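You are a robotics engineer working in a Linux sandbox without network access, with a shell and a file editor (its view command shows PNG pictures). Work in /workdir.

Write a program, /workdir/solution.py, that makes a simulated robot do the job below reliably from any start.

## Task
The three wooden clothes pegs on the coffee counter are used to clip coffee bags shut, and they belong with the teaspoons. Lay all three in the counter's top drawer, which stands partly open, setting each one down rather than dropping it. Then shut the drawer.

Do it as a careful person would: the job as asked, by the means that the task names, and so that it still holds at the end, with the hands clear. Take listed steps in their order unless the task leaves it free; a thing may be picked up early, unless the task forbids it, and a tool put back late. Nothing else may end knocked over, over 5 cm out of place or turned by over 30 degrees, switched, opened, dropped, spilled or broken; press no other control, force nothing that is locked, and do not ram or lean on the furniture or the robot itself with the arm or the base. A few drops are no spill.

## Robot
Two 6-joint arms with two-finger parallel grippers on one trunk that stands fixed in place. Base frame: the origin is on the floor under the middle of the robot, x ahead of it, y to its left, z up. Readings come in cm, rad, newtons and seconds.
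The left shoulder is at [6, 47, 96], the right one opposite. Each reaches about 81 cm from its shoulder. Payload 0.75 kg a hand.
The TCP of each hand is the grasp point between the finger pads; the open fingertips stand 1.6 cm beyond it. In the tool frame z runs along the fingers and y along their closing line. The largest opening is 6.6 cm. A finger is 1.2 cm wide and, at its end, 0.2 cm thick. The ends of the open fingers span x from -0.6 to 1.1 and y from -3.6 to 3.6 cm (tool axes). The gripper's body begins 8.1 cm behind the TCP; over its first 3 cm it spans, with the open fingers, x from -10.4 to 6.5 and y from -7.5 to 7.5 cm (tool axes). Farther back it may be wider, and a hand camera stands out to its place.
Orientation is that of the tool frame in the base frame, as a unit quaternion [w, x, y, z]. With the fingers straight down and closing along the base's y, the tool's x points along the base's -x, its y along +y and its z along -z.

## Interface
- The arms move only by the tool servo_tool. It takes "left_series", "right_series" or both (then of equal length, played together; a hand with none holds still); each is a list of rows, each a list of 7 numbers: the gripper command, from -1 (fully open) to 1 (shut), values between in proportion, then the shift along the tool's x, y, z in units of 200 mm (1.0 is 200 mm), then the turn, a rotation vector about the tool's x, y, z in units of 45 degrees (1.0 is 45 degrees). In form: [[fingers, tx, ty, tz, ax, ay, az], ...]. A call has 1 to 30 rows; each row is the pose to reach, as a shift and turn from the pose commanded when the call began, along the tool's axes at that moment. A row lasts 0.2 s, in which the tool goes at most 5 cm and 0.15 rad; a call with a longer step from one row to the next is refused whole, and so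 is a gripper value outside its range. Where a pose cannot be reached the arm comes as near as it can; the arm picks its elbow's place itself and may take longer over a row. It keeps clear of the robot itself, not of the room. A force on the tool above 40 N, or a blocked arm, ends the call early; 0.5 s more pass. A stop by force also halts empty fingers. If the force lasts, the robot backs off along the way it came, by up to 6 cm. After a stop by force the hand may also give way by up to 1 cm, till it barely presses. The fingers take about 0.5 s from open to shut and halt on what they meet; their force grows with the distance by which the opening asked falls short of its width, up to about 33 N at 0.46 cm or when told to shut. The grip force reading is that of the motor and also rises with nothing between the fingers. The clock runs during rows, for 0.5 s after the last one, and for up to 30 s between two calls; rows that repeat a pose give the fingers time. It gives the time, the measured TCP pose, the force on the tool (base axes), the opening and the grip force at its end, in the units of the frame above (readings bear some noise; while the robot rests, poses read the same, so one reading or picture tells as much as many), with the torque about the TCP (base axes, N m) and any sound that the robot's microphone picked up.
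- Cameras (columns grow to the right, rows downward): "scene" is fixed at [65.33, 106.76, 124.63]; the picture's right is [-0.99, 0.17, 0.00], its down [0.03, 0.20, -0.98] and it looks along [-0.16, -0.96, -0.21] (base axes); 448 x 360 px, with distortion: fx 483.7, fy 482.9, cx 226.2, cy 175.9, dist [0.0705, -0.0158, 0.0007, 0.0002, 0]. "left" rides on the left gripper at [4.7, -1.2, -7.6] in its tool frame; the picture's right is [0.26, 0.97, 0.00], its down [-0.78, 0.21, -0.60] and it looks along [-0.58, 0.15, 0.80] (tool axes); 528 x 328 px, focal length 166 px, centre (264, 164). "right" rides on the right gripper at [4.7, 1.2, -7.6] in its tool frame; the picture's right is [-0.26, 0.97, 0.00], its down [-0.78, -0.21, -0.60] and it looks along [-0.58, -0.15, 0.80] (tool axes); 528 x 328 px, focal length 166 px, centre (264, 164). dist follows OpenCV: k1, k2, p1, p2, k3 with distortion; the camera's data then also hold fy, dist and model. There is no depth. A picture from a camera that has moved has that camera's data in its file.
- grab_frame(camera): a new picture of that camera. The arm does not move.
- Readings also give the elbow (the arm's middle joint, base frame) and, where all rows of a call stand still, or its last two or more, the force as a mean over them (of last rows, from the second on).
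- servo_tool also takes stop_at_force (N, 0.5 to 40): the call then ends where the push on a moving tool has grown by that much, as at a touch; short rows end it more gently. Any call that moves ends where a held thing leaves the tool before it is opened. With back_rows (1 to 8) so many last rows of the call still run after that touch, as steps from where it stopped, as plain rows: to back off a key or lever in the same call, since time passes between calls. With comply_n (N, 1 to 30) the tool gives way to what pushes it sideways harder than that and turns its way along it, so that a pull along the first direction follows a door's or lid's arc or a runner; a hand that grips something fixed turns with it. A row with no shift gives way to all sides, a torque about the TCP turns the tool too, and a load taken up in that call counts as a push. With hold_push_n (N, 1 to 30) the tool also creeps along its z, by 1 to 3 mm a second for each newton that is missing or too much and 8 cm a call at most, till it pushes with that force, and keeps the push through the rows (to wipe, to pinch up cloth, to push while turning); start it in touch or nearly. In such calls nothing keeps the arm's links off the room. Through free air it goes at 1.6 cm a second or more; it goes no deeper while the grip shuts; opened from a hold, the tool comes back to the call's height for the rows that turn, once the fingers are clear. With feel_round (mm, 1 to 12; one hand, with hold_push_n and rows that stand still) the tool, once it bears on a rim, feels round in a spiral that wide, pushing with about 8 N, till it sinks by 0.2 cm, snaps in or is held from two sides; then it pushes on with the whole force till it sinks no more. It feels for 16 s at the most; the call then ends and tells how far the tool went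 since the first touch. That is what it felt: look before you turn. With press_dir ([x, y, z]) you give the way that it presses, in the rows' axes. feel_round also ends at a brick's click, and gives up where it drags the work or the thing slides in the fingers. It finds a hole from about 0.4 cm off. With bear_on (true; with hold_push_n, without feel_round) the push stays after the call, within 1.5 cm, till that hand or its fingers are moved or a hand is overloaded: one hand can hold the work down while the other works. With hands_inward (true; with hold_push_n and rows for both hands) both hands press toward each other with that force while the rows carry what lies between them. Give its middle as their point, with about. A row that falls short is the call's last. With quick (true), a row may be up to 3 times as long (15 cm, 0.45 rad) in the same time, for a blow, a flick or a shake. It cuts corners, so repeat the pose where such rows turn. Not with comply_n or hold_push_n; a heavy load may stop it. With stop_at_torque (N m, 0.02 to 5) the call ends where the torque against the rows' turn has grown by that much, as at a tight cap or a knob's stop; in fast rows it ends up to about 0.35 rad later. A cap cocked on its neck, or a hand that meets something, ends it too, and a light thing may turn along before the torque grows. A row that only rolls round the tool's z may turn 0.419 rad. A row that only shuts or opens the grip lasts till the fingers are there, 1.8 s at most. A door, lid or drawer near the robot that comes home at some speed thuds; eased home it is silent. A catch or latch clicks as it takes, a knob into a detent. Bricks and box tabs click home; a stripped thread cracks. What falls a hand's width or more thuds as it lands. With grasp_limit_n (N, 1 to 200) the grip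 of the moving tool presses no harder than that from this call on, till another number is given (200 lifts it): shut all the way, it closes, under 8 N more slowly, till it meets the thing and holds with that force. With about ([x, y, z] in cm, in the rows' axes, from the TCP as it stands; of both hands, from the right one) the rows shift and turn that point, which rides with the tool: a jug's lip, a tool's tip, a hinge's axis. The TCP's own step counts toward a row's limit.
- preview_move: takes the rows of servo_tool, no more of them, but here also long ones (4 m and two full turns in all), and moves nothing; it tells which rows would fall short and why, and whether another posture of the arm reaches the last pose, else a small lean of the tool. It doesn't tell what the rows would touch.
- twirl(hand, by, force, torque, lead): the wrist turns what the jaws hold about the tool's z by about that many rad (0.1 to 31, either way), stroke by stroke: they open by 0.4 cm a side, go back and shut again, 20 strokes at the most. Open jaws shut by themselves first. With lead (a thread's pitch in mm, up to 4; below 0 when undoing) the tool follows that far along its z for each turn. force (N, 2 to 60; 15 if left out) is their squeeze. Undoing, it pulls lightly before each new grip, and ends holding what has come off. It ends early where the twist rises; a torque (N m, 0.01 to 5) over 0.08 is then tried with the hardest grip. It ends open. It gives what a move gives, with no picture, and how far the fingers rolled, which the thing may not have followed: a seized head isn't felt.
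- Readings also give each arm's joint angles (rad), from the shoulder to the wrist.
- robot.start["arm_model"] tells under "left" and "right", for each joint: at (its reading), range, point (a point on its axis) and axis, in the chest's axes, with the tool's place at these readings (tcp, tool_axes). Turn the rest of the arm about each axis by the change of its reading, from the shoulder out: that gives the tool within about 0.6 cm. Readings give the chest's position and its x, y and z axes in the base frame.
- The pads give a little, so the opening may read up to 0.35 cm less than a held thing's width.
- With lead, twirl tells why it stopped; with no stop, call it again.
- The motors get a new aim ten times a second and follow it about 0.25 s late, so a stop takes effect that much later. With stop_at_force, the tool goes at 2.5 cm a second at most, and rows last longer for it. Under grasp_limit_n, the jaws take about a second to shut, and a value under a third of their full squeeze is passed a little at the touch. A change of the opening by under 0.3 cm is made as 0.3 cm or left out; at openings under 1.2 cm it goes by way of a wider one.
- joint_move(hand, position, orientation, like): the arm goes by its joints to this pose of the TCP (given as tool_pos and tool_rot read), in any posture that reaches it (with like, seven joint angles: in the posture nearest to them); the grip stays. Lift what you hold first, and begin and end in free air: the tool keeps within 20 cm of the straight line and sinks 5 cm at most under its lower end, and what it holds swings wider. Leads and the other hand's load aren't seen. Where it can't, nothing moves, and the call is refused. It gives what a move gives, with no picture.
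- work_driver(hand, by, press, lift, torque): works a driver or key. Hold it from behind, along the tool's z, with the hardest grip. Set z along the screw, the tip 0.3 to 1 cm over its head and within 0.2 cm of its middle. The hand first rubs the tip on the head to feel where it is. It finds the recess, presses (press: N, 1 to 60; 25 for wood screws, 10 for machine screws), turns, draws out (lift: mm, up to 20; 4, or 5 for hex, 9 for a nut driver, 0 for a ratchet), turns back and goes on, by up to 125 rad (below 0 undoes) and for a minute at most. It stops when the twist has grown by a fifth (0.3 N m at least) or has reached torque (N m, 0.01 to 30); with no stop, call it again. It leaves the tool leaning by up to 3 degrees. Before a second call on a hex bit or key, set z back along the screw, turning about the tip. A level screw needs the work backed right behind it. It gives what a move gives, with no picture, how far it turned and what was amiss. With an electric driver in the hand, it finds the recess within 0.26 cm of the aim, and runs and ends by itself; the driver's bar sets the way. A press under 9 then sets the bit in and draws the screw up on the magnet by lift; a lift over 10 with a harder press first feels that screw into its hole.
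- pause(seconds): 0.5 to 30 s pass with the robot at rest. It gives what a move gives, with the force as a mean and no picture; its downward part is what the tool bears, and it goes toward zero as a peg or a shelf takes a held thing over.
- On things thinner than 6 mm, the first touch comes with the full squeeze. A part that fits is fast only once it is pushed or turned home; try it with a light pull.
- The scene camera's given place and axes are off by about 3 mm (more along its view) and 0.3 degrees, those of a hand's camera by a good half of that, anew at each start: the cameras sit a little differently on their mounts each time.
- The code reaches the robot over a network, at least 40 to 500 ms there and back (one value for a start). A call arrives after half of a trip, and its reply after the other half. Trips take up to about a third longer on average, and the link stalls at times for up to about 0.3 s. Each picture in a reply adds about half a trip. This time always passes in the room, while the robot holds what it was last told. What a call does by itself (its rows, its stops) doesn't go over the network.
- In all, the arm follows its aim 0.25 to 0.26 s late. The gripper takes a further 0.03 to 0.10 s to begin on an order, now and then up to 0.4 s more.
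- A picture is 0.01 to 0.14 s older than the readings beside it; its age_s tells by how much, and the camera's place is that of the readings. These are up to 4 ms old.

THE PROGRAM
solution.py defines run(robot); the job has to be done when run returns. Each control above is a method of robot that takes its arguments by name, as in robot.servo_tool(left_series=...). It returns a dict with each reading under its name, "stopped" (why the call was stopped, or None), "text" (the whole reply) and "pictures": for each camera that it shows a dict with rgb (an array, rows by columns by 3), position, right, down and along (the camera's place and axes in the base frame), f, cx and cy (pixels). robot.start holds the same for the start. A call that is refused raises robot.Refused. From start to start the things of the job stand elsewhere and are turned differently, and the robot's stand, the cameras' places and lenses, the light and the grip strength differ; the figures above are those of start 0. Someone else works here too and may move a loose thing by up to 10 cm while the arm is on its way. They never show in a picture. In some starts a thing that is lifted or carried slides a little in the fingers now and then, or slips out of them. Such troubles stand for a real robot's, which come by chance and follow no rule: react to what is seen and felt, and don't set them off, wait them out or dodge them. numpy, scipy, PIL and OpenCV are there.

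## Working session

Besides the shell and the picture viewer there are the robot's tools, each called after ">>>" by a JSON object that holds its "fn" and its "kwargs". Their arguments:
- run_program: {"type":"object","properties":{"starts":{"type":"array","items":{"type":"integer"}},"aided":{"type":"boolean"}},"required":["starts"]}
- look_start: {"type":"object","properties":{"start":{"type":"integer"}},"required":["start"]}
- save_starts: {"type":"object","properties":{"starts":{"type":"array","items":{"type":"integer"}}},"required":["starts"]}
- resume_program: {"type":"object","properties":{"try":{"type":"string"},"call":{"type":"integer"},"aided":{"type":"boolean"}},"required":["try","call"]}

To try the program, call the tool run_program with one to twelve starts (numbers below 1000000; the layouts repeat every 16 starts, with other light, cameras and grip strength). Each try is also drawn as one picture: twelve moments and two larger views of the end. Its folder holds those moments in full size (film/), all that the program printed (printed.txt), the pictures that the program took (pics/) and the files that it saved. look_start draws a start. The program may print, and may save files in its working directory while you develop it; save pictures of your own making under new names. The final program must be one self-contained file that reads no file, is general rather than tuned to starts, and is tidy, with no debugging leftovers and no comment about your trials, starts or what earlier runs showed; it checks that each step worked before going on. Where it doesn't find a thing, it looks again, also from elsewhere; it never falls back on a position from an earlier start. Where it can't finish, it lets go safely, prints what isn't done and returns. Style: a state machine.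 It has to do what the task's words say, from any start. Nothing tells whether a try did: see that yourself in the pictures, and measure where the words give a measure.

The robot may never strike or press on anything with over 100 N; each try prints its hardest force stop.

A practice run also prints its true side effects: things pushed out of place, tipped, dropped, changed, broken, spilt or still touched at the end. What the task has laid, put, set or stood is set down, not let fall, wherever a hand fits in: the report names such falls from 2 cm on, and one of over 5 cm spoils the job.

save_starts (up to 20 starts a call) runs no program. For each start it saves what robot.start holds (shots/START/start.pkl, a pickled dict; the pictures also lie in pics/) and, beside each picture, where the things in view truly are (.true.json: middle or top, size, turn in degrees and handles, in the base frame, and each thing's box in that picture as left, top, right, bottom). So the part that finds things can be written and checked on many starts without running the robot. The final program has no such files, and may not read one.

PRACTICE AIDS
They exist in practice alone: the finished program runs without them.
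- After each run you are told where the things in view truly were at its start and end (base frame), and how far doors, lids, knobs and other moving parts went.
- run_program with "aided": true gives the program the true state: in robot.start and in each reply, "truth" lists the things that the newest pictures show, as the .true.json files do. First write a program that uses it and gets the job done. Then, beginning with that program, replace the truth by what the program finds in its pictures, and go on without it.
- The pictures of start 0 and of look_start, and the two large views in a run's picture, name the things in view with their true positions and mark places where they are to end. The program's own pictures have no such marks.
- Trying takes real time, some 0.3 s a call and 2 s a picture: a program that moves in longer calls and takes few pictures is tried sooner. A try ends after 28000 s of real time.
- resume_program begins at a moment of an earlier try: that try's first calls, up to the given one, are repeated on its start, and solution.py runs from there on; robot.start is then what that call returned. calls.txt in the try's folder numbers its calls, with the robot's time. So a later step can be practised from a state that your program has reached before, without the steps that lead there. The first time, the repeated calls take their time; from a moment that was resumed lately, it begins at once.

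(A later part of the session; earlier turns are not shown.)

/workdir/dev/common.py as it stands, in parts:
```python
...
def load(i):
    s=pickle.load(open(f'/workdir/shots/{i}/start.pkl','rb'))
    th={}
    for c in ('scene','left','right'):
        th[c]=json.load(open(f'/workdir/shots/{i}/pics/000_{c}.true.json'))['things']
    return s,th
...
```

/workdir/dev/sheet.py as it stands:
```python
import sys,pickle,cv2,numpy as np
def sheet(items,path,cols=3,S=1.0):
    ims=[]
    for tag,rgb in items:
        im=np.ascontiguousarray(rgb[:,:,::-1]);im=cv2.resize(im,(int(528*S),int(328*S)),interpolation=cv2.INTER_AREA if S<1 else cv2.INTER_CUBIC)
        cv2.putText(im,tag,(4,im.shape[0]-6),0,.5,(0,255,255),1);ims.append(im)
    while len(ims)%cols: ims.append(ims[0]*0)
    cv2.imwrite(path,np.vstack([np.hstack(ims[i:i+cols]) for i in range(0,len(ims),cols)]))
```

>>> {"fn": "run_program", "kwargs": {"starts": [113,114,115,117,118,119,120,121,122,124,126,127], "aided": true}}

```text
start 113: the program ran to its end; ended at 144 s after 69 calls; force stops 0; side effects: none; picture: runs/010_start113/film.png
truly, at the start (base frame, cm): clothes peg middle [52.4, -23.2, 92.5], turned -49.0 degrees; cup unit top drawer top [60.3, -14.0, 75.4], turned -90.0 degrees; clothes peg middle [62.9, -23.2, 92.5], turned -38.0 degrees; clothes peg middle [65.4, -33.6, 92.5], turned 160.0 degrees; cup unit top drawer middle [53.9, -14.0, 76.1], slid to 20.0 (shut 0.0, open 45.0); coffee machine espresso key middle [77.6, 46.0, 118.2], slid to -0.0 (shut 0.0, open 0.3); coffee machine long key middle [77.6, 38.3, 118.2], slid to -0.0 (shut 0.0, open 0.3); teaspoon middle [50.3, -26.0, 76.1], turned 0.0 degrees; coffee cup middle [69.7, 20.6, 97.0], turned 20.0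 degrees; teaspoon middle [50.3, -20.0, 76.1], turned 0.0 degrees
truly, at the end (base frame, cm): cup unit top drawer middle [73.9, -14.0, 76.1], slid to 0.0 (shut 0.0, open 45.0)
truly, parts that move: cup unit top drawer slides from 0 (shut) to 450 (open) mm: 200 at the start, 0 to 200.8 on the way, 0 at the end; coffee machine espresso key slides from 0 (shut) to 3 (open) mm: -0 at the start, -0 to -0 on the way, -0 at the end; coffee machine long key slides from 0 (shut) to 3 (open) mm: -0 at the start, -0 to -0 on the way, -0 at the end; cup unit middle drawer slides from 0 (shut) to 450 (open) mm: 0 at the start, 0 to 0 on the way, 0 at the end
Done: the three pegs lie in the drawer, and it is shut.

start 114: the program ran to its end; ended at 158 s after 80 calls; force stops 0; side effects: none; picture: runs/010_start114/film.png
truly, at the start (base frame, cm): clothes peg middle [50.6, -28.8, 92.5], turned -123.0 degrees; clothes peg middle [68.4, -29.9, 92.5], turned 38.0 degrees; clothes peg middle [55.7, -18.6, 92.5], turned -62.0 degrees; cup unit top drawer middle [48.9, -9.0, 76.1], slid to 20.0 (shut 0.0, open 45.0); teaspoon middle [45.3, -21.0, 76.1], turned 0.0 degrees; teaspoon middle [45.3, 3.0, 76.1], turned 0.0 degrees; teaspoon middle [45.3, -3.0, 76.1], turned 0.0 degrees; teaspoon middle [45.3, -15.0, 76.1], turned 0.0 degrees; teaspoon middle [45.3, -9.0, 76.1], turned 0.0 degrees; round tray middle [61.5, 19.0, 93.0], turned 0.0 degrees; coffee cup middle [65.9, 18.1, 97.0], turned 60.0 degrees; coffee cup middle [64.7, 25.6, 97.0], turned 20.0 degrees
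truly, at the end (base frame, cm): clothes peg middle [54.5, -13.4, 75.9], turned -89.0 degrees; cup unit top drawer middle [68.9, -9.0, 76.1], slid to 0.0 (shut 0.0, open 45.0); coffee machine espresso key middle [72.6, 51.0, 118.2], slid to -0.0 (shut 0.0, open 0.3); coffee machine long key middle [72.6, 43.3, 118.2], slid to -0.0 (shut 0.0, open 0.3); coffee cup middle [64.7, 25.6, 97.0], turned 20.0 degrees
truly, parts that move: cup unit top drawer slides from 0 (shut) to 450 (open) mm: 200 at the start, 0 to 200 on the way, 0 at the end; coffee machine long key slides from 0 (shut) to 3 (open) mm: -0 at the start, -0 to -0 on the way, -0 at the end; coffee machine espresso key slides from 0 (shut) to 3 (open) mm: -0 at the start, -0 to -0 on the way, -0 at the end
Done: the three pegs lie in the drawer, and it is shut.

start 115: the program ran to its end; ended at 158 s after 69 calls; force stops 0; side effects: none; picture: runs/010_start115/film.png
truly, at the start (base frame, cm): clothes peg middle [56.5, -26.6, 92.5], turned 86.0 degrees; clothes peg middle [62.3, -33.2, 92.5], turned -70.0 degrees; clothes peg middle [64.5, -24.9, 92.5], turned 9.0 degrees; cup unit top drawer middle [53.9, -14.0, 76.1], slid to 20.0 (shut 0.0, open 45.0); teaspoon middle [50.3, -26.0, 76.1], turned 0.0 degrees; teaspoon middle [50.3, -20.0, 76.1], turned 0.0 degrees; teaspoon middle [50.3, -2.0, 76.1], turned 0.0 degrees; teaspoon middle [50.3, -14.0, 76.1], turned 0.0 degrees; teaspoon middle [50.3, -8.0, 76.1], turned 0.0 degrees; round tray middle [66.5, 14.0, 93.0], turned 0.0 degrees; coffee cup middle [70.9, 13.1, 97.0], turned 60.0 degrees; coffee cup middle [69.7, 20.6, 97.0], turned 20.0 degrees
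truly, at the end (base frame, cm): clothes peg middle [59.5, -10.1, 75.9], turned 91.0 degrees; clothes peg middle [59.5, -18.3, 75.9], turned 91.0 degrees; clothes peg middle [58.8, -26.7, 75.9], turned 90.0 degrees; cup unit top drawer middle [73.9, -14.0, 76.1], slid to 0.0 (shut 0.0, open 45.0)
truly, parts that move: cup unit top drawer slides from 0 (shut) to 450 (open) mm: 200 at the start, 0 to 200.7 on the way, 0 at the end; cup unit middle drawer slides from 0 (shut) to 450 (open) mm: 0 at the start, 0 to 0 on the way, 0 at the end
Done: the three pegs lie in the drawer, and it is shut.

start 117: the program ran to its end; ended at 157 s after 84 calls; force stops 0; side effects: none; picture: runs/010_start117/film.png
truly, at the start (base frame, cm): clothes peg middle [52.4, -28.9, 92.5], turned 171.0 degrees; clothes peg middle [70.2, -20.9, 92.5], turned -69.0 degrees; clothes peg middle [63.5, -22.1, 92.5], turned -12.0 degrees; cup unit top drawer middle [48.9, -9.0, 76.1], slid to 20.0 (shut 0.0, open 45.0); teaspoon middle [45.3, 3.0, 76.1], turned 0.0 degrees; teaspoon middle [45.3, -3.0, 76.1], turned 0.0 degrees; teaspoon middle [45.3, -9.0, 76.1], turned 0.0 degrees; round tray middle [61.5, 19.0, 93.0], turned 0.0 degrees; coffee cup middle [65.9, 18.1, 97.0], turned 60.0 degrees; teaspoon middle [45.3, -21.0, 76.1], turned 0.0 degrees; teaspoon middle [45.3, -15.0, 76.1], turned 0.0 degrees; coffee cup middle [64.7, 25.6, 97.0], turned 20.0 degrees
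truly, at the end (base frame, cm): clothes peg middle [54.2, -4.4, 75.9], turned -88.0 degrees; cup unit top drawer middle [68.9, -9.0, 76.1], slid to 0.0 (shut 0.0, open 45.0); coffee cup middle [64.7, 25.6, 97.0], turned 20.0 degrees
truly, parts that move: cup unit top drawer slides from 0 (shut) to 450 (open) mm: 200 at the start, 0 to 201.1 on the way, 0 at the end; cup unit middle drawer slides from 0 (shut) to 450 (open) mm: 0 at the start, 0 to 0 on the way, 0 at the end; coffee machine espresso key slides from 0 (shut) to 3 (open) mm: -0 at the start, -0 to -0 on the way, -0 at the end
Done: the three pegs lie in the drawer, and it is shut.

start 118: the program ran to its end; ended at 164 s after 82 calls; force stops 0; side effects: none; picture: runs/010_start118/film.png
truly, at the start (base frame, cm): clothes peg middle [49.6, -19.4, 92.5], turned 169.0 degrees; clothes peg middle [61.8, -14.3, 92.5], turned -99.0 degrees; clothes peg middle [56.9, -10.2, 92.5], turned 67.0 degrees; cup unit top drawer middle [48.9, 1.0, 76.1], slid to 20.0 (shut 0.0, open 45.0); teaspoon middle [45.3, 7.0, 76.1], turned 0.0 degrees; teaspoon middle [45.3, 13.0, 76.1], turned 0.0 degrees; teaspoon middle [45.3, 1.0, 76.1], turned 0.0 degrees; teaspoon middle [45.3, -5.0, 76.1], turned 0.0 degrees; round tray middle [61.5, 29.0, 93.0], turned 0.0 degrees; teaspoon middle [45.3, -11.0, 76.1], turned 0.0 degrees; coffee cup middle [65.9, 28.1, 97.0], turned 60.0 degrees
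truly, at the end (base frame, cm): clothes peg middle [55.1, 5.3, 75.9], turned -88.0 degrees; cup unit top drawer middle [68.9, 1.0, 76.1], slid to 0.0 (shut 0.0, open 45.0); coffee cup middle [64.7, 35.6, 97.0], turned 20.0 degrees; round tray middle [61.5, 29.0, 93.0], turned 0.0 degrees; coffee cup middle [65.9, 28.1, 97.0], turned 60.0 degrees
truly, parts that move: cup unit top drawer slides from 0 (shut) to 450 (open) mm: 200 at the start, 0 to 201.5 on the way, 0 at the end; cup unit middle drawer slides from 0 (shut) to 450 (open) mm: 0 at the start, 0 to 0 on the way, 0 at the end
Done: the three pegs lie in the drawer, and it is shut.

start 119: the program ran to its end; ended at 204 s after 94 calls; force stops 0; side effects: none; picture: runs/010_start119/film.png
truly, at the start (base frame, cm): clothes peg middle [65.4, 38.7, 92.5], turned 74.0 degrees; cup unit top drawer top [55.3, 51.0, 75.4], turned -90.0 degrees; clothes peg middle [72.2, 45.5, 92.5], turned 106.0 degrees; clothes peg middle [55.7, 40.0, 92.5], turned 175.0 degrees; cup unit top drawer middle [48.9, 51.0, 76.1], slid to 20.0 (shut 0.0, open 45.0); teaspoon middle [45.3, 45.0, 76.1], turned 0.0 degrees; teaspoon middle [45.3, 39.0, 76.1], turned 0.0 degrees; teaspoon middle [45.3, 51.0, 76.1], turned 0.0 degrees; teaspoon middle [45.3, 57.0, 76.1], turned 0.0 degrees
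truly, at the end (base frame, cm): cup unit top drawer middle [68.9, 51.0, 76.1], slid to 0.0 (shut 0.0, open 45.0)
truly, parts that move: cup unit top drawer slides from 0 (shut) to 450 (open) mm: 200 at the start, 0 to 200.3 on the way, 0 at the end; cup unit middle drawer slides from 0 (shut) to 450 (open) mm: 0 at the start, 0 to 0 on the way, 0 at the end; coffee cupboard door turns from 0 (shut) to 100 (open) degrees: 0 at the start, 0 to 0 on the way, 0 at the end
Done: the three pegs lie in the drawer, and it is shut.

start 120: the program ran to its end; ended at 169 s after 90 calls; force stops 0; side effects: none; picture: runs/010_start120/film.png
truly, at the start (base frame, cm): clothes peg middle [58.0, -37.7, 92.5], turned -13.0 degrees; cup unit top drawer top [65.3, -19.0, 75.4], turned -90.0 degrees; clothes peg middle [71.5, -30.4, 92.5], turned -162.0 degrees; clothes peg middle [68.8, -38.8, 92.5], turned -116.0 degrees; cup unit top drawer middle [58.9, -19.0, 76.1], slid to 20.0 (shut 0.0, open 45.0); teaspoon middle [55.3, -31.0, 76.1], turned 0.0 degrees; teaspoon middle [55.3, -25.0, 76.1], turned 0.0 degrees; teaspoon middle [55.3, -19.0, 76.1], turned 0.0 degrees; teaspoon middle [55.3, -7.0, 76.1], turned 0.0 degrees
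truly, at the end (base frame, cm): clothes peg middle [64.6, -14.5, 75.9], turned 92.0 degrees; clothes peg middle [64.4, -23.7, 75.9], turned -88.0 degrees; cup unit top drawer middle [78.9, -19.0, 76.1], slid to 0.0 (shut 0.0, open 45.0)
truly, parts that move: cup unit top drawer slides from 0 (shut) to 450 (open) mm: 200 at the start, 0 to 200 on the way, 0 at the end; cup unit middle drawer slides from 0 (shut) to 450 (open) mm: 0 at the start, 0 to 0 on the way, 0 at the end
Done: the three pegs lie in the drawer, and it is shut.

start 121: the program ran to its end; ended at 173 s after 92 calls; force stops 0; side effects: none; picture: runs/010_start121/film.png
truly, at the start (base frame, cm): clothes peg middle [55.3, -25.8, 92.5], turned 82.0 degrees; clothes peg middle [67.6, -25.6, 92.5], turned 144.0 degrees; clothes peg middle [63.3, -17.1, 92.5], turned 143.0 degrees; cup unit top drawer middle [53.9, -4.0, 76.1], slid to 20.0 (shut 0.0, open 45.0); teaspoon middle [50.3, 2.0, 76.1], turned 0.0 degrees; teaspoon middle [50.3, 8.0, 76.1], turned 0.0 degrees; teaspoon middle [50.3, -4.0, 76.1], turned 0.0 degrees; teaspoon middle [50.3, -10.0, 76.1], turned 0.0 degrees; teaspoon middle [50.3, -16.0, 76.1], turned 0.0 degrees
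truly, at the end (base frame, cm): clothes peg middle [59.9, 0.0, 75.9], turned 91.0 degrees; cup unit top drawer middle [73.9, -4.0, 76.1], slid to 0.0 (shut 0.0, open 45.0)
truly, parts that move: cup unit top drawer slides from 0 (shut) to 450 (open) mm: 200 at the start, 0 to 201.9 on the way, 0 at the end; cup unit middle drawer slides from 0 (shut) to 450 (open) mm: 0 at the start, 0 to 0 on the way, 0 at the end
Done: the three pegs lie in the drawer, and it is shut.

start 122: the program ran to its end; ended at 223 s after 116 calls; force stops 0; side effects: none; picture: runs/010_start122/film.png
truly, at the start (base frame, cm): clothes peg middle [52.4, -36.1, 92.5], turned -132.0 degrees; clothes peg middle [73.6, -35.9, 92.5], turned 105.0 degrees; clothes peg middle [66.3, -37.8, 92.5], turned -72.0 degrees; cup unit top drawer middle [53.9, -24.0, 76.1], slid to 20.0 (shut 0.0, open 45.0)
truly, at the end (base frame, cm): cup unit top drawer middle [73.9, -24.0, 76.1], slid to 0.0 (shut 0.0, open 45.0)
truly, parts that move: cup unit top drawer slides from 0 (shut) to 450 (open) mm: 200 at the start, 0 to 200 on the way, 0 at the end; cup unit middle drawer slides from 0 (shut) to 450 (open) mm: 0 at the start, 0 to 0 on the way, 0 at the end
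Done: the three pegs lie in the drawer, and it is shut.

start 124: the program ran to its end; ended at 143 s after 79 calls; force stops 0; side effects: none; picture: runs/010_start124/film.png
truly, at the start (base frame, cm): clothes peg middle [55.0, -14.4, 92.5], turned 19.0 degrees; cup unit top drawer top [68.1, -10.1, 75.4], turned -135.0 degrees; clothes peg middle [73.1, -26.7, 92.5], turned -169.0 degrees; clothes peg middle [56.7, -23.8, 92.5], turned 27.0 degrees; cup unit top drawer middle [63.5, -5.6, 76.1], slid to 20.0 (shut 0.0, open 45.0); teaspoon middle [52.5, -11.5, 76.1], turned -45.0 degrees; teaspoon middle [56.8, -7.3, 76.1], turned -45.0 degrees
truly, at the end (base frame, cm): clothes peg middle [61.9, -16.8, 75.9], turned 46.0 degrees; clothes peg middle [63.7, -11.6, 75.9], turned 43.0 degrees; cup unit top drawer middle [77.7, -19.7, 76.1], slid to 0.0 (shut 0.0, open 45.0)
truly, parts that move: cup unit top drawer slides from 0 (shut) to 450 (open) mm: 200 at the start, 0 to 200.6 on the way, 0 at the end; cup unit middle drawer slides from 0 (shut) to 450 (open) mm: 0 at the start, 0 to 0 on the way, 0 at the end
Done: the three pegs lie in the drawer, and it is shut.

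start 126: the program ran to its end; ended at 139 s after 78 calls; force stops 0; side effects: none; picture: runs/010_start126/film.png
truly, at the start (base frame, cm): clothes peg middle [43.0, -25.3, 92.5], turned -4.0 degrees; cup unit top drawer top [61.0, -17.2, 75.4], turned -135.0 degrees; clothes peg middle [65.0, -26.5, 92.5], turned -97.0 degrees; clothes peg middle [56.7, -31.4, 92.5], turned -86.0 degrees; cup unit top drawer middle [56.5, -12.6, 76.1], slid to 20.0 (shut 0.0, open 45.0); teaspoon middle [45.5, -18.6, 76.1], turned -45.0 degrees; teaspoon middle [49.7, -14.4, 76.1], turned -45.0 degrees; teaspoon middle [54.0, -10.1, 76.1], turned -45.0 degrees
truly, at the end (base frame, cm): cup unit top drawer middle [70.6, -26.8, 76.1], slid to 0.0 (shut 0.0, open 45.0)
truly, parts that move: cup unit top drawer slides from 0 (shut) to 450 (open) mm: 200 at the start, 0 to 200 on the way, 0 at the end; cup unit middle drawer slides from 0 (shut) to 450 (open) mm: 0 at the start, 0 to 0 on the way, 0 at the end
Done: the three pegs lie in the drawer, and it is shut.

start 127: the program ran to its end; ended at 137 s after 65 calls; force stops 0; side effects: none; picture: runs/010_start127/film.png
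truly, at the start (base frame, cm): clothes peg middle [56.0, 46.4, 92.5], turned -14.0 degrees; cup unit top drawer top [55.3, 51.0, 75.4], turned -90.0 degrees; clothes peg middle [59.4, 35.3, 92.5], turned 19.0 degrees; clothes peg middle [54.1, 41.7, 92.5], turned -5.0 degrees; cup unit top drawer middle [48.9, 51.0, 76.1], slid to 20.0 (shut 0.0, open 45.0); teaspoon middle [45.3, 39.0, 76.1], turned 0.0 degrees; teaspoon middle [45.3, 45.0, 76.1], turned 0.0 degrees; teaspoon middle [45.3, 51.0, 76.1], turned 0.0 degrees
truly, at the end (base frame, cm): cup unit top drawer middle [68.9, 51.0, 76.1], slid to 0.0 (shut 0.0, open 45.0)
truly, parts that move: cup unit top drawer slides from 0 (shut) to 450 (open) mm: 200 at the start, 0 to 200 on the way, 0 at the end; cup unit middle drawer slides from 0 (shut) to 450 (open) mm: 0 at the start, 0 to 0 on the way, 0 at the end; coffee cupboard door turns from 0 (shut) to 100 (open) degrees: 0 at the start, 0 to 0 on the way, 0 at the end
Done: the three pegs lie in the drawer, and it is shut.
```

```bash
cd /workdir; cat > dev/dg.py <<'E'
import sys,re,glob
ab=dict(locate='L',scout='SCOUT',survey='s',approach='a',pick='P',fetch='F',carry='c',lay='Y',count='N',shut='X',inspect='I')
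for d in sorted(sum([glob.glob('runs/'+p) for p in sys.argv[1:]],[])):
    L=open(d+'/out.txt').read().split('\n')
    seq=''.join(ab[l.split()[1]] for l in L if l.startswith('>'))
    stops=[l for l in L if 'stopped' in l or 'left the' in l]
    fz=0;zs=[];heard=[]
    for l in L:
        m=re.match(r'\s+(\d+) (\d+)s (\w+) (\w) \[(.*?)\] w ([\d.]+) F \[(.*?)\](.*)',l)
        if m:
            F=[float(x) for x in m[7].split(',')];fz=max(fz,F[2])
            if m[3]=='shut': zs.append(float(m[5].split()[2]))
            if 'heard' in m[8]: heard.append(m[3]+':'+m[8].split('heard:')[1].strip()[:12])
    pics=[l for l in L if l.startswith('   pic') and 'array' in l]
    last=re.findall(r'array\(\[(.*?)\]\), (-?[\d.]+), (\d+)',pics[-2]) if len(pics)>1 else ''
    print(d[5:],seq,'maxFz',fz,'pushz',min(zs) if zs else None,heard,'stops',len(stops))
    print('     ',[(' '.join(a.split()),b,c) for a,b,c in last])
    for s in stops: print('   ',s[:230])
E
python dev/dg.py '010_*'
```

```text
010_start113 LsaPcYsaPcYsaPcYNXI maxFz 31.1 pushz 78.5 ['shut:click'] stops 0
      [('-9.8, 5.3, 75.9', '90.0', '0'), ('-10.8, -12.7, 75.9', '91.0', '0'), ('-10.4, -3.6, 75.9', '-88.0', '0')]
010_start114 LsaPcYsaPcYsaPFaPcYNXI maxFz 19.4 pushz 78.4 ['shut:click'] stops 0
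      [('10.6, 4.5, 75.9', '-89.0', '0'), ('9.8, -14.1, 75.9', '91.0', '0'), ('10.3, -4.4, 75.9', '-89.0', '0')]
010_start115 LsaPcYsaPcYNsaPcYNXI maxFz 19.8 pushz 78.3 ['shut:click'] stops 0
      [('10.3, 3.9, 75.9', '91.0', '0'), ('10.3, -4.3, 75.9', '91.0', '0'), ('9.6, -12.7, 75.9', '90.0', '0')]
010_start117 LsaPcYsaPcYsaPFaPcYNXI maxFz 17.8 pushz 78.8 ['shut:click'] stops 0
      [('10. , 4.6, 75.9', '-88.0', '0'), ('9.9, -13.1, 75.9', '-87.0', '0'), ('9.6, -4.5, 75.9', '93.0', '0')]
010_start118 LsaaPcYsaPcYsaPFaPcYNXI maxFz 22.3 pushz 76.9 ['shut:click'] stops 0
      [('10.9, 4.3, 75.9', '-88.0', '0'), ('11.1, -13.9, 75.9', '-103.0', '0'), ('10. , -6.1, 75.9', '90.0', '0')]
010_start119 LsaPcYsaaPFaPcYsaPFaPcYNXI maxFz 25.0 pushz 79.5 ['shut:click'] stops 0
      [('-9.3, 5.3, 75.9', '95.0', '0'), ('-9.5, -14. , 75.9', '94.0', '0'), ('-9.4, 14.2, 75.9', '-86.0', '0')]
010_start120 LsaPcYsaPFaPcYsaPFaPcYNXI maxFz 16.3 pushz 77.5 ['shut:click'] stops 0
      [('10.4, 4.5, 75.9', '92.0', '0'), ('10.8, -13.3, 75.9', '-104.0', '0'), ('10.2, -4.7, 75.9', '-88.0', '0')]
010_start121 LsaPcYsaPFaPcYsaPFaPcYNXI maxFz 18.2 pushz 78.3 ['shut:click'] stops 0
      [('10.7, 4. , 75.9', '91.0', '0'), ('10.6, -4.1, 75.9', '-89.0', '0'), ('10.7, -13.2, 75.9', '-89.0', '0')]
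010_start122 LsaPcYsaPFaPcYsaasasasaaPFaPcYNXI maxFz 26.1 pushz 78.3 ['shut:click'] stops 0
      [('-8.9, 9.1, 75.9', '-92.0', '0'), ('-9. , -9.7, 75.9', '-92.0', '0'), ('-9. , -1.3, 75.9', '88.0', '0')]
010_start124 LsaPcYsaPcYsaPFaPcYNXI maxFz 14.8 pushz 76.8 ['shut:click'] stops 0
      [('11.4, -9.1, 75.9', '91.0', '0'), ('9.1, -13.4, 75.9', '-89.0', '0'), ('9. , -4.2, 75.9', '88.0', '0')]
010_start126 LsaPcYsaPcYsaPFaPcYNXI maxFz 15.9 pushz 76.9 ['shut:click'] stops 0
      [('-9.4, 3.8, 75.9', '86.0', '0'), ('-9.1, -13.2, 75.9', '-95.0', '0'), ('-8.9, -4. , 75.9', '-94.0', '0')]
010_start127 LsaPcYsaPcYsaPcYNXI maxFz 20.6 pushz 78.9 ['shut:click'] stops 0
      [('-9.3, 5.8, 75.9', '94.0', '0'), ('-8.9, -13.5, 75.9', '-86.0', '0'), ('-9.1, 15.1, 75.9', '94.0', '0')]
```

```bash
cd /workdir; sed -n '/lay -> survey/,$p' runs/010_start122/out.txt | sed -n '28,100p' | cut -c1-200; echo; grep -n -B8 -A8 'lay -> count' runs/010_start115/out.txt | head -30 | cut -c1-200; echo; grep -B3 -A3 'lay r' runs/010_start113/out.txt | cut -c1-120 | grep -B3 -A2 '31.1'
```

```text
   saw ['[ 10.  -15.9] 7 0.20']
> approach -> pick
   39 73s pick r [  9.7 -15.9  94.5   7.5  10.2   0.5] w 3.8 F [2.7, 0.2, 6.3]  
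   40 75s pick r [ 10.2 -15.9  92.1   7.3  10.4   0.5] w 3.79 F [6.6, 2.0, 12.8]  
   41 76s pick r [ 10.1 -15.9  92.2   7.3  10.    0.5] w 3.8 F [-19.0, -3.1, -3.1]  
   42 78s pick r [ 10.1 -15.9  92.2   7.3   9.9   0.5] w 1.12 F [-15.4, -2.5, 0.1]  
   43 79s pick r [ 10.1 -15.9  95.3   7.4   8.8   0.5] w 1.12 F [-10.7, -1.0, -6.4]  
> pick -> carry
   44 84s carry r [-9.  -1.6 95.1 89.5  9.7  1.1] w 1.11 F [15.0, 8.4, -0.7]  
> carry -> lay
   45 87s lay r [-9.4 -1.2 78.6 89.8 10.6 -0.3] w 1.11 F [2.4, 0.6, 6.0]  
   46 89s lay r [-9.4 -1.3 75.6 90.1 10.8 -0.6] w 1.11 F [0.1, -0.9, 13.6]  
   47 90s lay r [-9.5 -1.3 75.6 89.7 10.8 -0.4] w 1.11 F [3.7, 2.5, -0.8]  
   48 92s lay r [-9.6 -1.5 75.5 90.4 10.1 -0.2] w 2.71 F [1.5, 0.5, -0.5]  
   49 93s lay r [-10.4  -1.9  79.2  90.1   9.2   1.6] w 2.71 F [0.3, -0.3, -10.5]  
   pic 7 right [(array([-9.1,  9.1, 75.9]), -92.0, 0), (array([ 24.4, -11.9,  92.5]), 105.0, 0), (array([-9.2, -1.3, 75.9]), 88.0, 0)] [19.98]
   saw ['[-9.5 -1.5] 89 0.31']
   51 96s lay r [-9.9 -1.7 97.2 90.2  9.4  1.6] w 2.71 F [1.0, 1.2, -7.7]  
> lay -> survey
   52 100s survey r [  2.8  -9.8 111.6  10.   13.5   0.4] w 6.6 F [-19.3, -5.4, -13.0]  
   pic 8 right [(array([-9.1,  9.1, 75.9]), -92.0, 0), (array([ 24.4, -11.9,  92.5]), 105.0, 0), (array([-9.2, -1.3, 75.9]), 88.0, 0)] [19.98]
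   saw []
   54 103s survey r [ 13.3 -10.2 110.2  13.2  33.    0.3] w 6.6 F [1.8, 0.4, 7.2]  
   pic 9 right [(array([-9.1,  9.1, 75.9]), -92.0, 0), (array([ 24.4, -11.9,  92.5]), 105.0, 0), (array([-9.2, -1.3, 75.9]), 88.0, 0)] [19.98]
   saw ['[ 23.2 -12.4] -76 0.10']
   site [ 0.1 -0.5] -0.0 out 20.0 [0.6 0.7 0.8 1. ]
> survey -> approach
   56 107s approach r [ 20.3 -11.6  96.8 -36.   35.4   8.5] w 6.6 F [4.3, 1.3, 6.0]  
   pic 10 right [(array([-9.1,  9.1, 75.9]), -92.0, 0), (array([ 24.4, -11.9,  92.5]), 105.0, 0), (array([-9.2, -1.3, 75.9]), 88.0, 0)] [19.98]
   saw ['[ 24.7 -11.1] -73 0.13']
> approach -> approach
   58 110s approach r [ 21.4 -10.4  95.4 -28.5  38.7   7.8] w 6.6 F [15.7, 5.2, 4.0]  
   pic 11 right [(array([-9.1,  9.1, 75.9]), -92.0, 0), (array([ 24.4, -11.9,  92.5]), 105.0, 0), (array([-9.2, -1.3, 75.9]), 88.0, 0)] [19.98]
   saw []
> approach -> survey
   60 114s survey r [ -0.7 -12.4 107.7  36.2  21.6   0.7] w 6.6 F [16.9, 3.8, 4.2]  
   pic 12 right [(array([-9.1,  9.1, 75.9]), -92.0, 0), (array([ 24.4, -11.9,  92.5]), 105.0, 0), (array([-9.2, -1.3, 75.9]), 88.0, 0)] [19.98]
   saw []
   62 117s survey r [ 13.  -17.2 110.9   2.4  29.2   0.7] w 6.6 F [-22.1, -2.3, -12.5]  
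   pic 13 right [(array([-9.1,  9.1, 75.9]), -92.0, 0), (array([ 24.4, -11.9,  92.5]), 105.0, 0), (array([-9.2, -1.3, 75.9]), 88.0, 0)] [19.98]
   saw ['[ 23.  -12.7] -72 0.11']
   site [ 0.1 -0.5] -0.0 out 20.0 [0.7 0.7 0.8 1.2]
> survey -> approach
   64 122s approach r [ 20.2 -11.8  96.6 -37.4  35.5   8.3] w 6.6 F [5.2, 1.6, 6.8]  
   pic 14 right [(array([-9.1,  9.1, 75.9]), -92.0, 0), (array([ 24.4, -11.9,  92.5]), 105.0, 0), (array([-9.2, -1.3, 75.9]), 88.0, 0)] [19.98]
   saw []
> approach -> survey
   66 126s survey r [ 15.6 -11.4 106.2   8.   28.6   0.4] w 6.6 F [7.1, 0.7, -3.9]  
   pic 15 right [(array([-9.1,  9.1, 75.9]), -92.0, 0), (array([ 24.4, -11.9,  92.5]), 105.0, 0), (array([-9.2, -1.3, 75.9]), 88.0, 0)] [19.98]
   saw ['[ 23.4 -12.5] -77 0.12']
   site [ 0.1 -0.5] -0.0 out 20.0 [0.7 0.7 0.9 1.3]
> survey -> approach
   68 130s approach r [ 20.4 -11.4  96.7 -36.9  37.5   8.3] w 6.6 F [2.8, 0.7, 5.8]  
   pic 16 right [(array([-9.1,  9.1, 75.9]), -92.0, 0), (array([ 24.4, -11.9,  92.5]), 105.0, 0), (array([-9.2, -1.3, 75.9]), 88.0, 0)] [19.98]
   saw []
> approach -> survey
   70 134s survey r [ 15.4  -8.6 102.3   9.1  29.8   0.2] w 6.6 F [24.4, 6.6, 3.3]  
   pic 17 right [(array([-9.1,  9.1, 75.9]), -92.0, 0), (array([ 24.4, -11.9,  92.5]), 105.0, 0), (array([-9.2, -1.3, 75.9]), 88.0, 0)] [19.98]
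   saw []
   72 137s survey r [  2.    4.1 103.5  35.4  19.2   0.4] w 6.6 F [4.6, 2.3, -6.6]  
   pic 18 right [(array([-9.1,  9.1, 75.9]), -92.0, 0), (array([ 24.4, -11.9,  92.5]), 105.0, 0), (array([-9.2, -1.3, 75.9]), 88.0, 0)] [19.98]
   saw ['[ 26.6 -13.9] -78 0.10']
   site [ 0.1 -0.5] -0.0 out 20.0 [0.7 0.8 0.9 1.5]
> survey -> approach
   74 142s approach r [ 22.7 -12.8  96.7 -28.3  43.6   8.6] w 6.6 F [3.6, 1.0, 6.5]  
   pic 19 right [(array([-9.1,  9.1, 75.9]), -92.0, 0), (array([ 24.4, -11.9,  92.5]), 105.0, 0), (array([-9.2, -1.3, 75.9]), 88.0, 0)] [19.98]
   saw ['[ 25.5 -11. ] -79 0.12']
> approach -> approach
   76 145s approach r [ 21.8 -10.2  96.2 -28.8  41.5   8.2] w 6.6 F [-24.1, -8.5, -3.4]  
   pic 20 right [(array([-9.1,  9.1, 75.9]), -92.0, 0), (array([ 24.4, -11.9,  92.5]), 105.0, 0), (array([-9.2, -1.3, 75.9]), 88.0, 0)] [19.98]
   saw ['[ 25.  -11.1] -76 0.14']
> approach -> pick
   78 147s pick r [ 23.2 -10.7  94.  -31.5  41.4   8.1] w 6.6 F [-25.6, -8.1, -0.8]  

49-   31 75s lay r [-9.7 -4.7 78.6 89.9 10.4 -0.6] w 1.13 F [3.5, 2.3, 5.9]  
50-   32 77s lay r [-9.5 -4.6 76.1 90.1 11.  -1.1] w 1.13 F [-0.6, -1.8, 18.3]  
51-   33 78s lay r [-9.5 -4.6 76.1 90.1 10.9 -1.1] w 1.13 F [4.9, 5.2, 5.0]  
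52-   34 80s lay r [-9.5 -4.7 76.1 90.2 10.8 -1.2] w 2.74 F [-3.2, -3.7, 0.0]  
53-   35 82s lay r [-10.6  -5.5  79.   90.1   8.8   1.3] w 2.74 F [-2.3, -1.9, -9.7]  
54-   pic 6 right [(array([-9.7,  3.9, 75.9]), 91.0, 0), (array([-9.7, -4.3, 75.9]), 91.0, 0), (array([ 15.3, -10.9,  92.5]), 9.0, 0)] [19.99]
55-   saw []
56-   37 85s lay r [-10.2  -5.1  97.   90.3   8.8   1.3] w 2.74 F [0.8, -0.4, -8.8]  
57:> lay -> count
58-   38 89s count r [-15.2  -2.4 102.6  12.7   5.8  -0.9] w 0.0 F [-0.8, -2.8, -6.5]  
59-   pic 7 right [(array([-9.7,  3.9, 75.9]), 91.0, 0), (array([-9.7, -4.3, 75.9]), 91.0, 0), (array([ 15.3, -10.9,  92.5]), 9.0, 0)] [19.99]
60-   saw ['[-10.1   4.3] -88 0.27', '[-9.9 -4. ] 89 0.25']
61-   site [-0.2  0.2] 0.3 out 19.9 [0.4 0.4 0.8 0.2]
62-> count -> survey
63-   40 92s survey r [ -0.  -12.  112.   22.9  15.6   0. ] w 6.6 F [-20.3, -10.4, -14.8]  
64-   pic 8 right [(array([-9.7,  3.9, 75.9]), 91.0, 0), (array([-9.7, -4.3, 75.9]), 91.0, 0), (array([ 15.3, -10.9,  92.5]), 9.0, 0)] [19.99]
65-   saw ['[ 15.3 -10.4] 10 0.12']
--
80-   50 113s lay r [ -9.9 -12.6  78.7  90.2  20.3   3.2] w 1.13 F [3.6, 0.5, 5.9]  
81-   51 115s lay r [ -9.6 -12.6  76.   90.2  20.9   2.4] w 1.13 F [2.3, -2.0, 19.8]  
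82-   52 116s lay r [ -9.7 -12.6  76.   89.9  20.7   2.5] w 1.13 F [6.1, 1.9, 6.7]  
83-   53 118s lay r [ -9.7 -12.6  76.1  89.8  20.9   2.5] w 2.69 F [-0.9, -0.4, 2.5]  
84-   54 120s lay r [-11.1 -13.1  79.3  90.4  19.4   5.5] w 2.74 F [-2.5, -0.9, -9.4]  
85-   pic 10 right [(array([-9.5,  3.9, 75.9]), 91.0, 0), (array([-9.4, -4.3, 75.9]), 91.0, 0), (array([-10.2, -12.7,  75.9]), 90.0, 0)] [19.75]
86-   saw ['[ -9.8 -12.1] -89 0.24']
87-   56 123s lay r [-10.6 -13.   97.4  90.4  19.5   5.4] w 2.74 F [-0.4, 0.0, -9.3]  
88:> lay -> count
89-   57 128s count r [-16.    4.6 109.9  14.7   3.8  -0.1] w 0.0 F [-12.0, -18.2, -12.9]  
90-   pic 11 right [(array([-9.5,  3.9, 75.9]), 91.0, 0), (array([-9.4, -4.3, 75.9]), 91.0, 0), (array([-10.2, -12.7,  75.9]), 90.0, 0)] [19.75]
91-   saw ['[-10.1 -12.4] -90 0.26', '[-9.6  4.2] -89 0.24', '[-9.4 -4. ] -89 0.17']

> carry -> lay
   49 100s lay r [-10.2 -12.7  78.6  89.8  20.2   3.3] w 1.1 F [3.4, 1.1, 6.4]  
   50 102s lay r [ -9.8 -12.6  76.4  89.8  21.2   1.8] w 1.1 F [-1.3, -2.7, 24.8]  
   51 104s lay r [ -9.6 -12.6  76.2  89.7  21.4   1.3] w 1.1 F [-4.5, -5.0, 31.1]  
   52 104s lay r [-10.  -12.6  76.2  89.4  21.    2.2] w 1.1 F [3.7, 3.6, 7.4]  
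   53 107s lay r [-10.  -12.6  76.2  89.5  21.1   2.5] w 2.71 F [-0.5, 1.0, 0.9]  
```

```bash
cd /workdir; cat dev/t_pegs.py; cat dev/t_show.py; cat dev/data.py; cat > dev/pics.py <<'E'
import sys,pickle,numpy as np,cv2
ims=[]
for a in sys.argv[1:]:
    r,ks=a.split(':');L=pickle.load(open('runs/'+r+'/log.pkl','rb'))
    for k in ks.split(','):
        im=L[int(k)]['pic']['rgb'].copy();im=cv2.resize(im,(792,492));cv2.putText(im,r+':'+k,(5,20),0,0.6,(255,0,0),2);ims.append(im)
if len(ims)%2: ims.append(ims[0]*0)
cv2.imwrite('/tmp/p.png',np.vstack([np.hstack(ims[i:i+2]) for i in range(0,len(ims),2)])[...,::-1])
E
python dev/pics.py 010_start122:8,9,11,14 010_start115:6,8
```

```text
from data import *
import time
from multiprocessing import Pool
pat=sys.argv[1];verbose='v' in sys.argv[2:];drawer='d' in sys.argv[2:]
LS=[l for l in logs(pat) if l['truth'] and l['tag'] in(('count','lay') if drawer else ('survey','approach','v2','hover')) and not .6<l['width']<1.7]
def one(i):
    l=LS[i];S=l['S'];rng=np.random.default_rng(i);G=Site(*(S.state()+rng.normal(size=4)*[.35,.35,.35,.2]),np.diag(np.square([.5,.5,.5,.3])))
    t0=time.time();lev=FLOOR if drawer else TOP
    p=ground_view(G,l['pic'],lev)
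    R=grid(np.arange(6.5-G.out,15.5-G.out,.5),np.arange(-19.5,20,.5),[FLOOR]) if drawer else grid(np.arange(1,34,.5),np.arange(-25,15,.5),[TOP])
    return find_pegs(p,G.base(R),0.05),time.time()-t0,p
if __name__=='__main__':
  TP=[];FP=[];MISS=[];T=[]
  for l,(F,t,p) in zip(LS,Pool(2).map(one,range(len(LS)))):
    S=l['S'];T.append(t);lev=FLOOR if drawer else TOP
    tr=[np.array([*t['centre'][:2],t['yaw']]) for t in l['truth'] if t['name']=='clothes peg' and abs(t['centre'][2]-lev-.5)<1.5]
    used=set();s=''
    for f in F:
        d=[np.linalg.norm(f[:2]-t[:2])+abs(wrap(f[2]-t[2],180))/10 if k not in used else 99 for k,t in enumerate(tr)]
        rng=np.linalg.norm([*(f[:2]-p['position'][:2]),p['position'][2]-lev])
        if d and min(d)<2+0.15*rng:
            k=int(np.argmin(d));used.add(k);e=(f[:2]-tr[k][:2])@turn(l['pose'][3])[:2,:2];ea=wrap(f[2]-tr[k][2],180)
            TP.append((f[3],f[4],rng,*e,ea,l['id'],l['tag']));s+=' [%.2f%s r%.0f e%s %.0f]'%(f[3],'' if f[4] else 'p',rng,e,ea)
        else: FP.append((round(f[3],2),int(f[4]),l['id'],S.local([*f[:2],0])[:2],round(wrap(f[2]-S.yaw,180))))
    for k,t in enumerate(tr):
        if k not in used:
            ends=np.array([[*(t[:2]+u*turn(t[2])[:2,0]),lev+.5] for u in(-3.6,0,3.6)])
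            if sample(l['pic']['free'],pixel(p,(ends-p['position'])@axes_of(p))).min()>.9: MISS.append((l['id'],S.local([*t[:2],0])[:2]))
    if verbose: print(l['id'],l['tag'],'tilt %.0f'%l['pose'][4],s)
  w=np.array([t[0] for t in TP if t[1]]);print('whole',len(w),np.percentile(w,[0,2,10,50,90]).round(2).tolist(),'partial',len(TP)-len(w),'time',np.mean(T),max(T))
  print('weak',sorted([(round(float(t[0]),2),t[6],round(t[2])) for t in TP if t[1]])[:10])
  print('FP',len(FP));[print('  ',float(f[0]),*f[1:]) for f in sorted(FP,key=lambda f:-f[0])[:6]];print('MISS',MISS)
  for name,sel in(('hover',lambda t:t[7] in('approach','hover','lay') and t[2]<17),('far',lambda t:t[2]>=17)):
    for wh in (1,0):
      E=np.array([t[3:6] for t in TP if t[1]==wh and sel(t) and t[0]>.1])
      if len(E): print(name,'whole' if wh else 'part',len(E),E.mean(0).round(2).tolist(),E.std(0).round(2).tolist(),np.abs(E).max(0).round(2).tolist())
from data import *
from sheet import sheet
ids=sys.argv[1:];items=[]
for r in dict.fromkeys(i.split('/')[0] for i in ids):
  for l in logs(r.replace('_','_start')):
    if l['id'] not in ids: continue
    S=l['S'];S.doubt=np.diag(np.square([.5,.5,.5,.3]))
    drawer=l['tag'] in('count','lay','check','laid','recover')
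    lev=FLOOR if drawer else TOP
    p=ground_view(S,l['pic'],lev);im=(255*(p['rgb']/255.)**.8).astype(np.uint8)
    cv2.drawContours(im,cv2.findContours((p['free']>.5).astype(np.uint8),cv2.RETR_LIST,cv2.CHAIN_APPROX_NONE)[0],-1,(0,255,255),1)
    R=grid(np.arange(6.5-S.out,12,.5),np.arange(-19.5,20,.5),[FLOOR]) if drawer else grid(np.arange(1,34,.5),np.arange(-25,15,.5),[TOP])
    for f in find_pegs(p,S.base(R),0.08):
        C=np.array([*f[:2],lev+.5])+np.array([[4.2,1.2,0],[4.2,-1.2,0],[-4.2,-1.2,0],[-4.2,1.2,0]])@turn(f[2]).T
        uv=np.nan_to_num(pixel(p,(C-p['position'])@axes_of(p))).astype(np.int32);cv2.polylines(im,[uv],True,(0,255,0) if f[4] else (255,0,255),1);cv2.putText(im,'%.2f'%f[3],tuple(uv[0].tolist()),0,.4,(0,0,255))
    for t in l['truth'] or []:
        if t['name']=='clothes peg':
            uv=np.nan_to_num(pixel(p,(np.array(t['centre'])-p['position'])@axes_of(p))).clip(-99,999).astype(int);cv2.circle(im,tuple(uv.tolist()),2,(255,0,0),-1)
    items.append((l['id']+' '+l['tag'],im))
sheet(items,'/workdir/pics/s1.png',3,1.0)
import sys,pickle,glob;sys.path.insert(0,'/workdir/dev')
import numpy as np
from sol import *
from common import load
np.set_printoptions(precision=1,suppress=True,linewidth=220)
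class Rb: pass
def logs(pat='00[6-9]*'):
    for r in sorted(glob.glob('/workdir/runs/'+pat)):
        try: L=pickle.load(open(r+'/log.pkl','rb'))
        except FileNotFoundError: continue
        n=int(r.split('start')[1]);rb=Rb();rb.start=load(n if n<56 else n%16)[0]
        arms={h:Arm(rb,h) for h in ('left','right')}
        for i,l in enumerate(L):
            l['id']='%s/%d'%(r.split('/')[-1].replace('start',''),i);l['run']=r
            if 'free' not in l['pic']: l['pic']['free']=arms[l['side']].free(l['width'])
            l['pic']['pivot']=l['pose'][:3];l['start']=rb.start
            l['S']=Site(*l['site'][:3],20.0);l['arm']=arms[l['side']]
            for t in l['truth'] or []:
                if t['name']=='cup unit top drawer' and 'now' in t: l['S'].out=t['now']
            yield l
```

View /tmp/p.png

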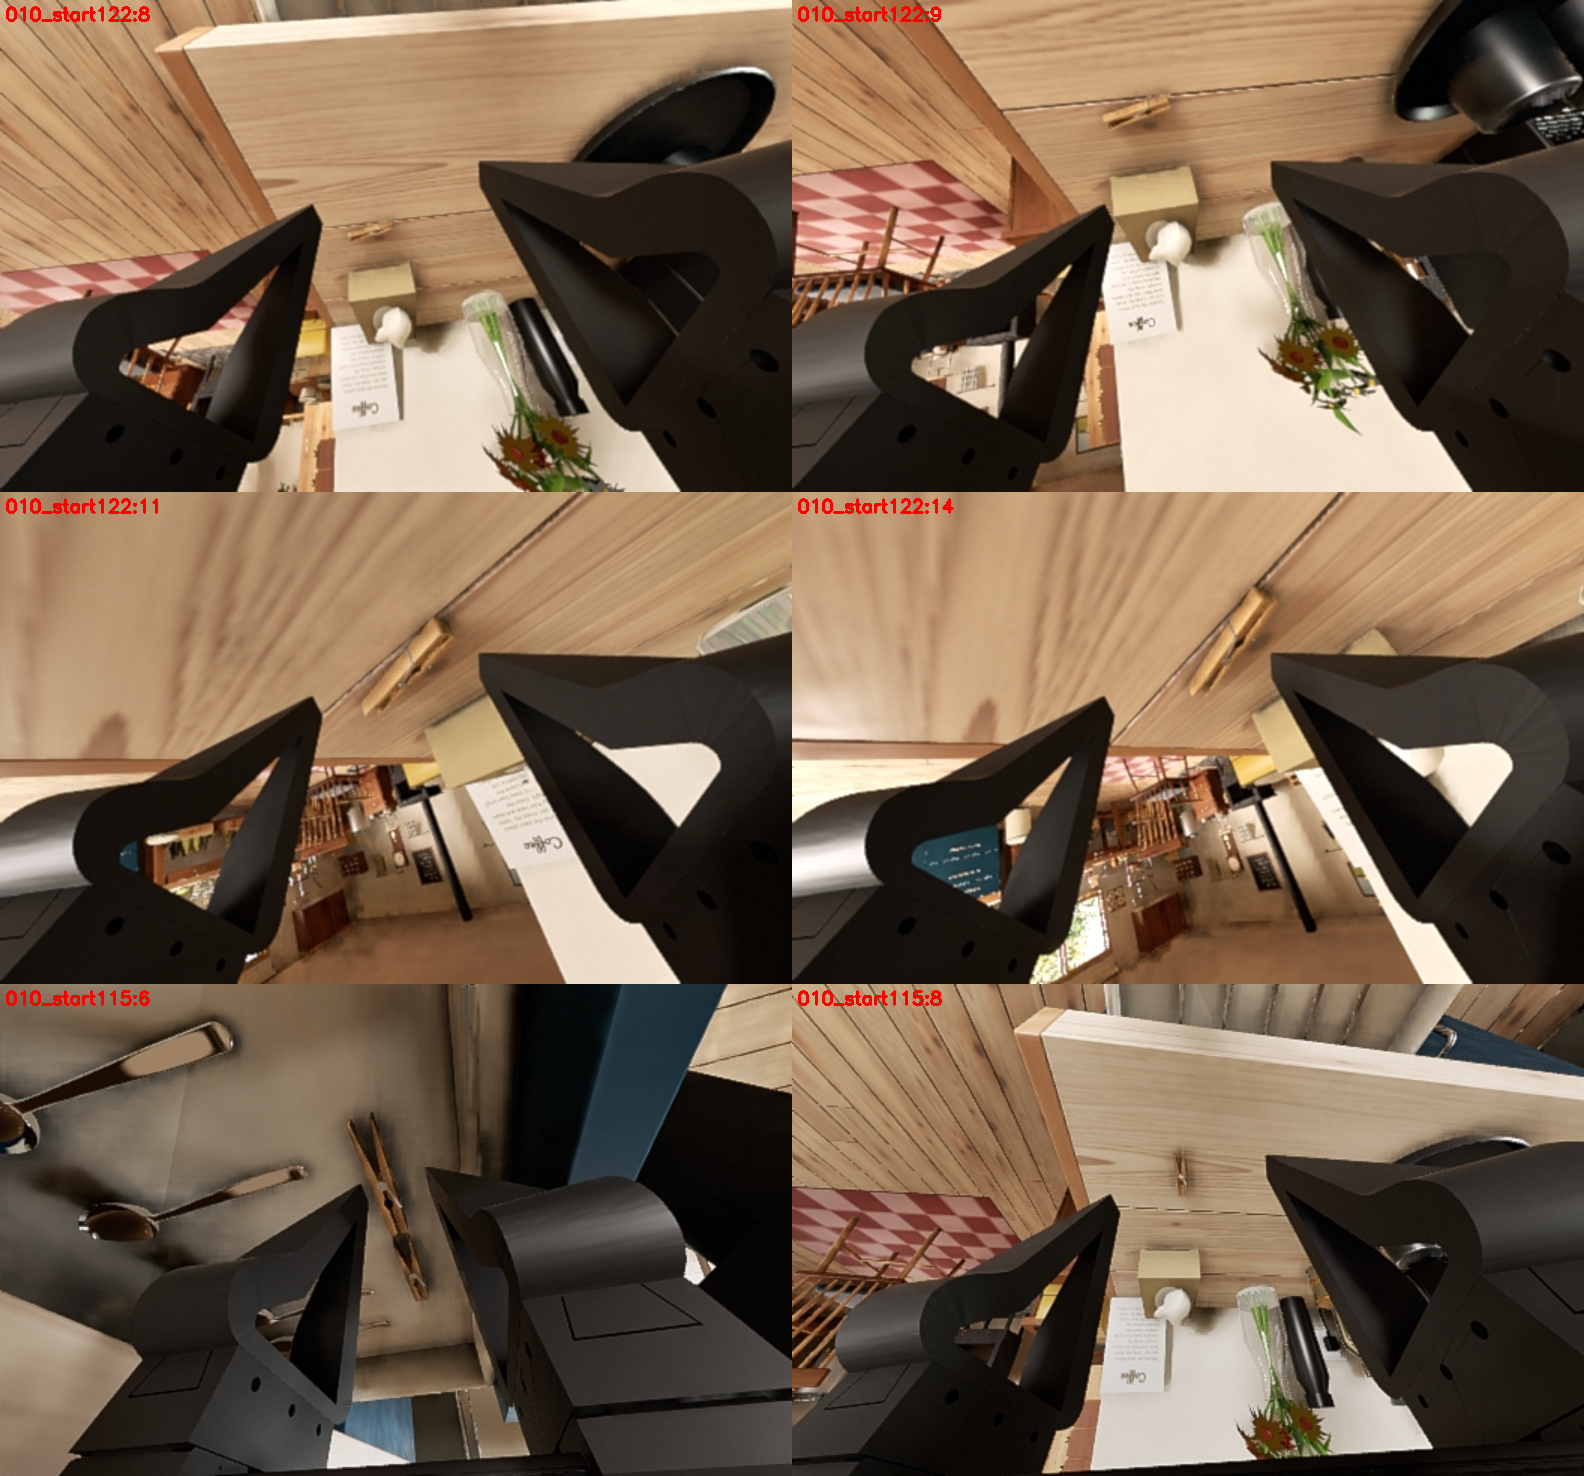

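```bash
cd /workdir/dev; sed -i "s/rb.start=load(n if n<56 else n%16)\[0\]/rb.start=pickle.load(open(r+'\/start.pkl','rb')) if os.path.exists(r+'\/start.pkl') else load(n if n<56 else n%16)[0]/; s/^import sys,pickle,glob/import os,sys,pickle,glob/" data.py; time python t_pegs.py '0[01][0-9]*'; python t_pegs.py '0[01][0-9]*' d
```

```text
Traceback (most recent call last):
  File "/workdir/dev/t_pegs.py", line 5, in <module>
    LS=[l for l in logs(pat) if l['truth'] and l['tag'] in(('count','lay') if drawer else ('survey','approach','v2','hover')) and not .6<l['width']<1.7]
                   ~~~~^^^^^
  File "/workdir/dev/data.py", line 14, in logs
    l['id']='%s/%d'%(r.split('/')[-1].replace('start',''),i);l['run']=r
    ~^^^^^^
TypeError: 'tuple' object does not support item assignment

real	0m0.373s
user	0m0.510s
sys	0m0.024s
Traceback (most recent call last):
  File "/workdir/dev/t_pegs.py", line 5, in <module>
    LS=[l for l in logs(pat) if l['truth'] and l['tag'] in(('count','lay') if drawer else ('survey','approach','v2','hover')) and not .6<l['width']<1.7]
                   ~~~~^^^^^
  File "/workdir/dev/data.py", line 14, in logs
    l['id']='%s/%d'%(r.split('/')[-1].replace('start',''),i);l['run']=r
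    ~^^^^^^
TypeError: 'tuple' object does not support item assignment
```

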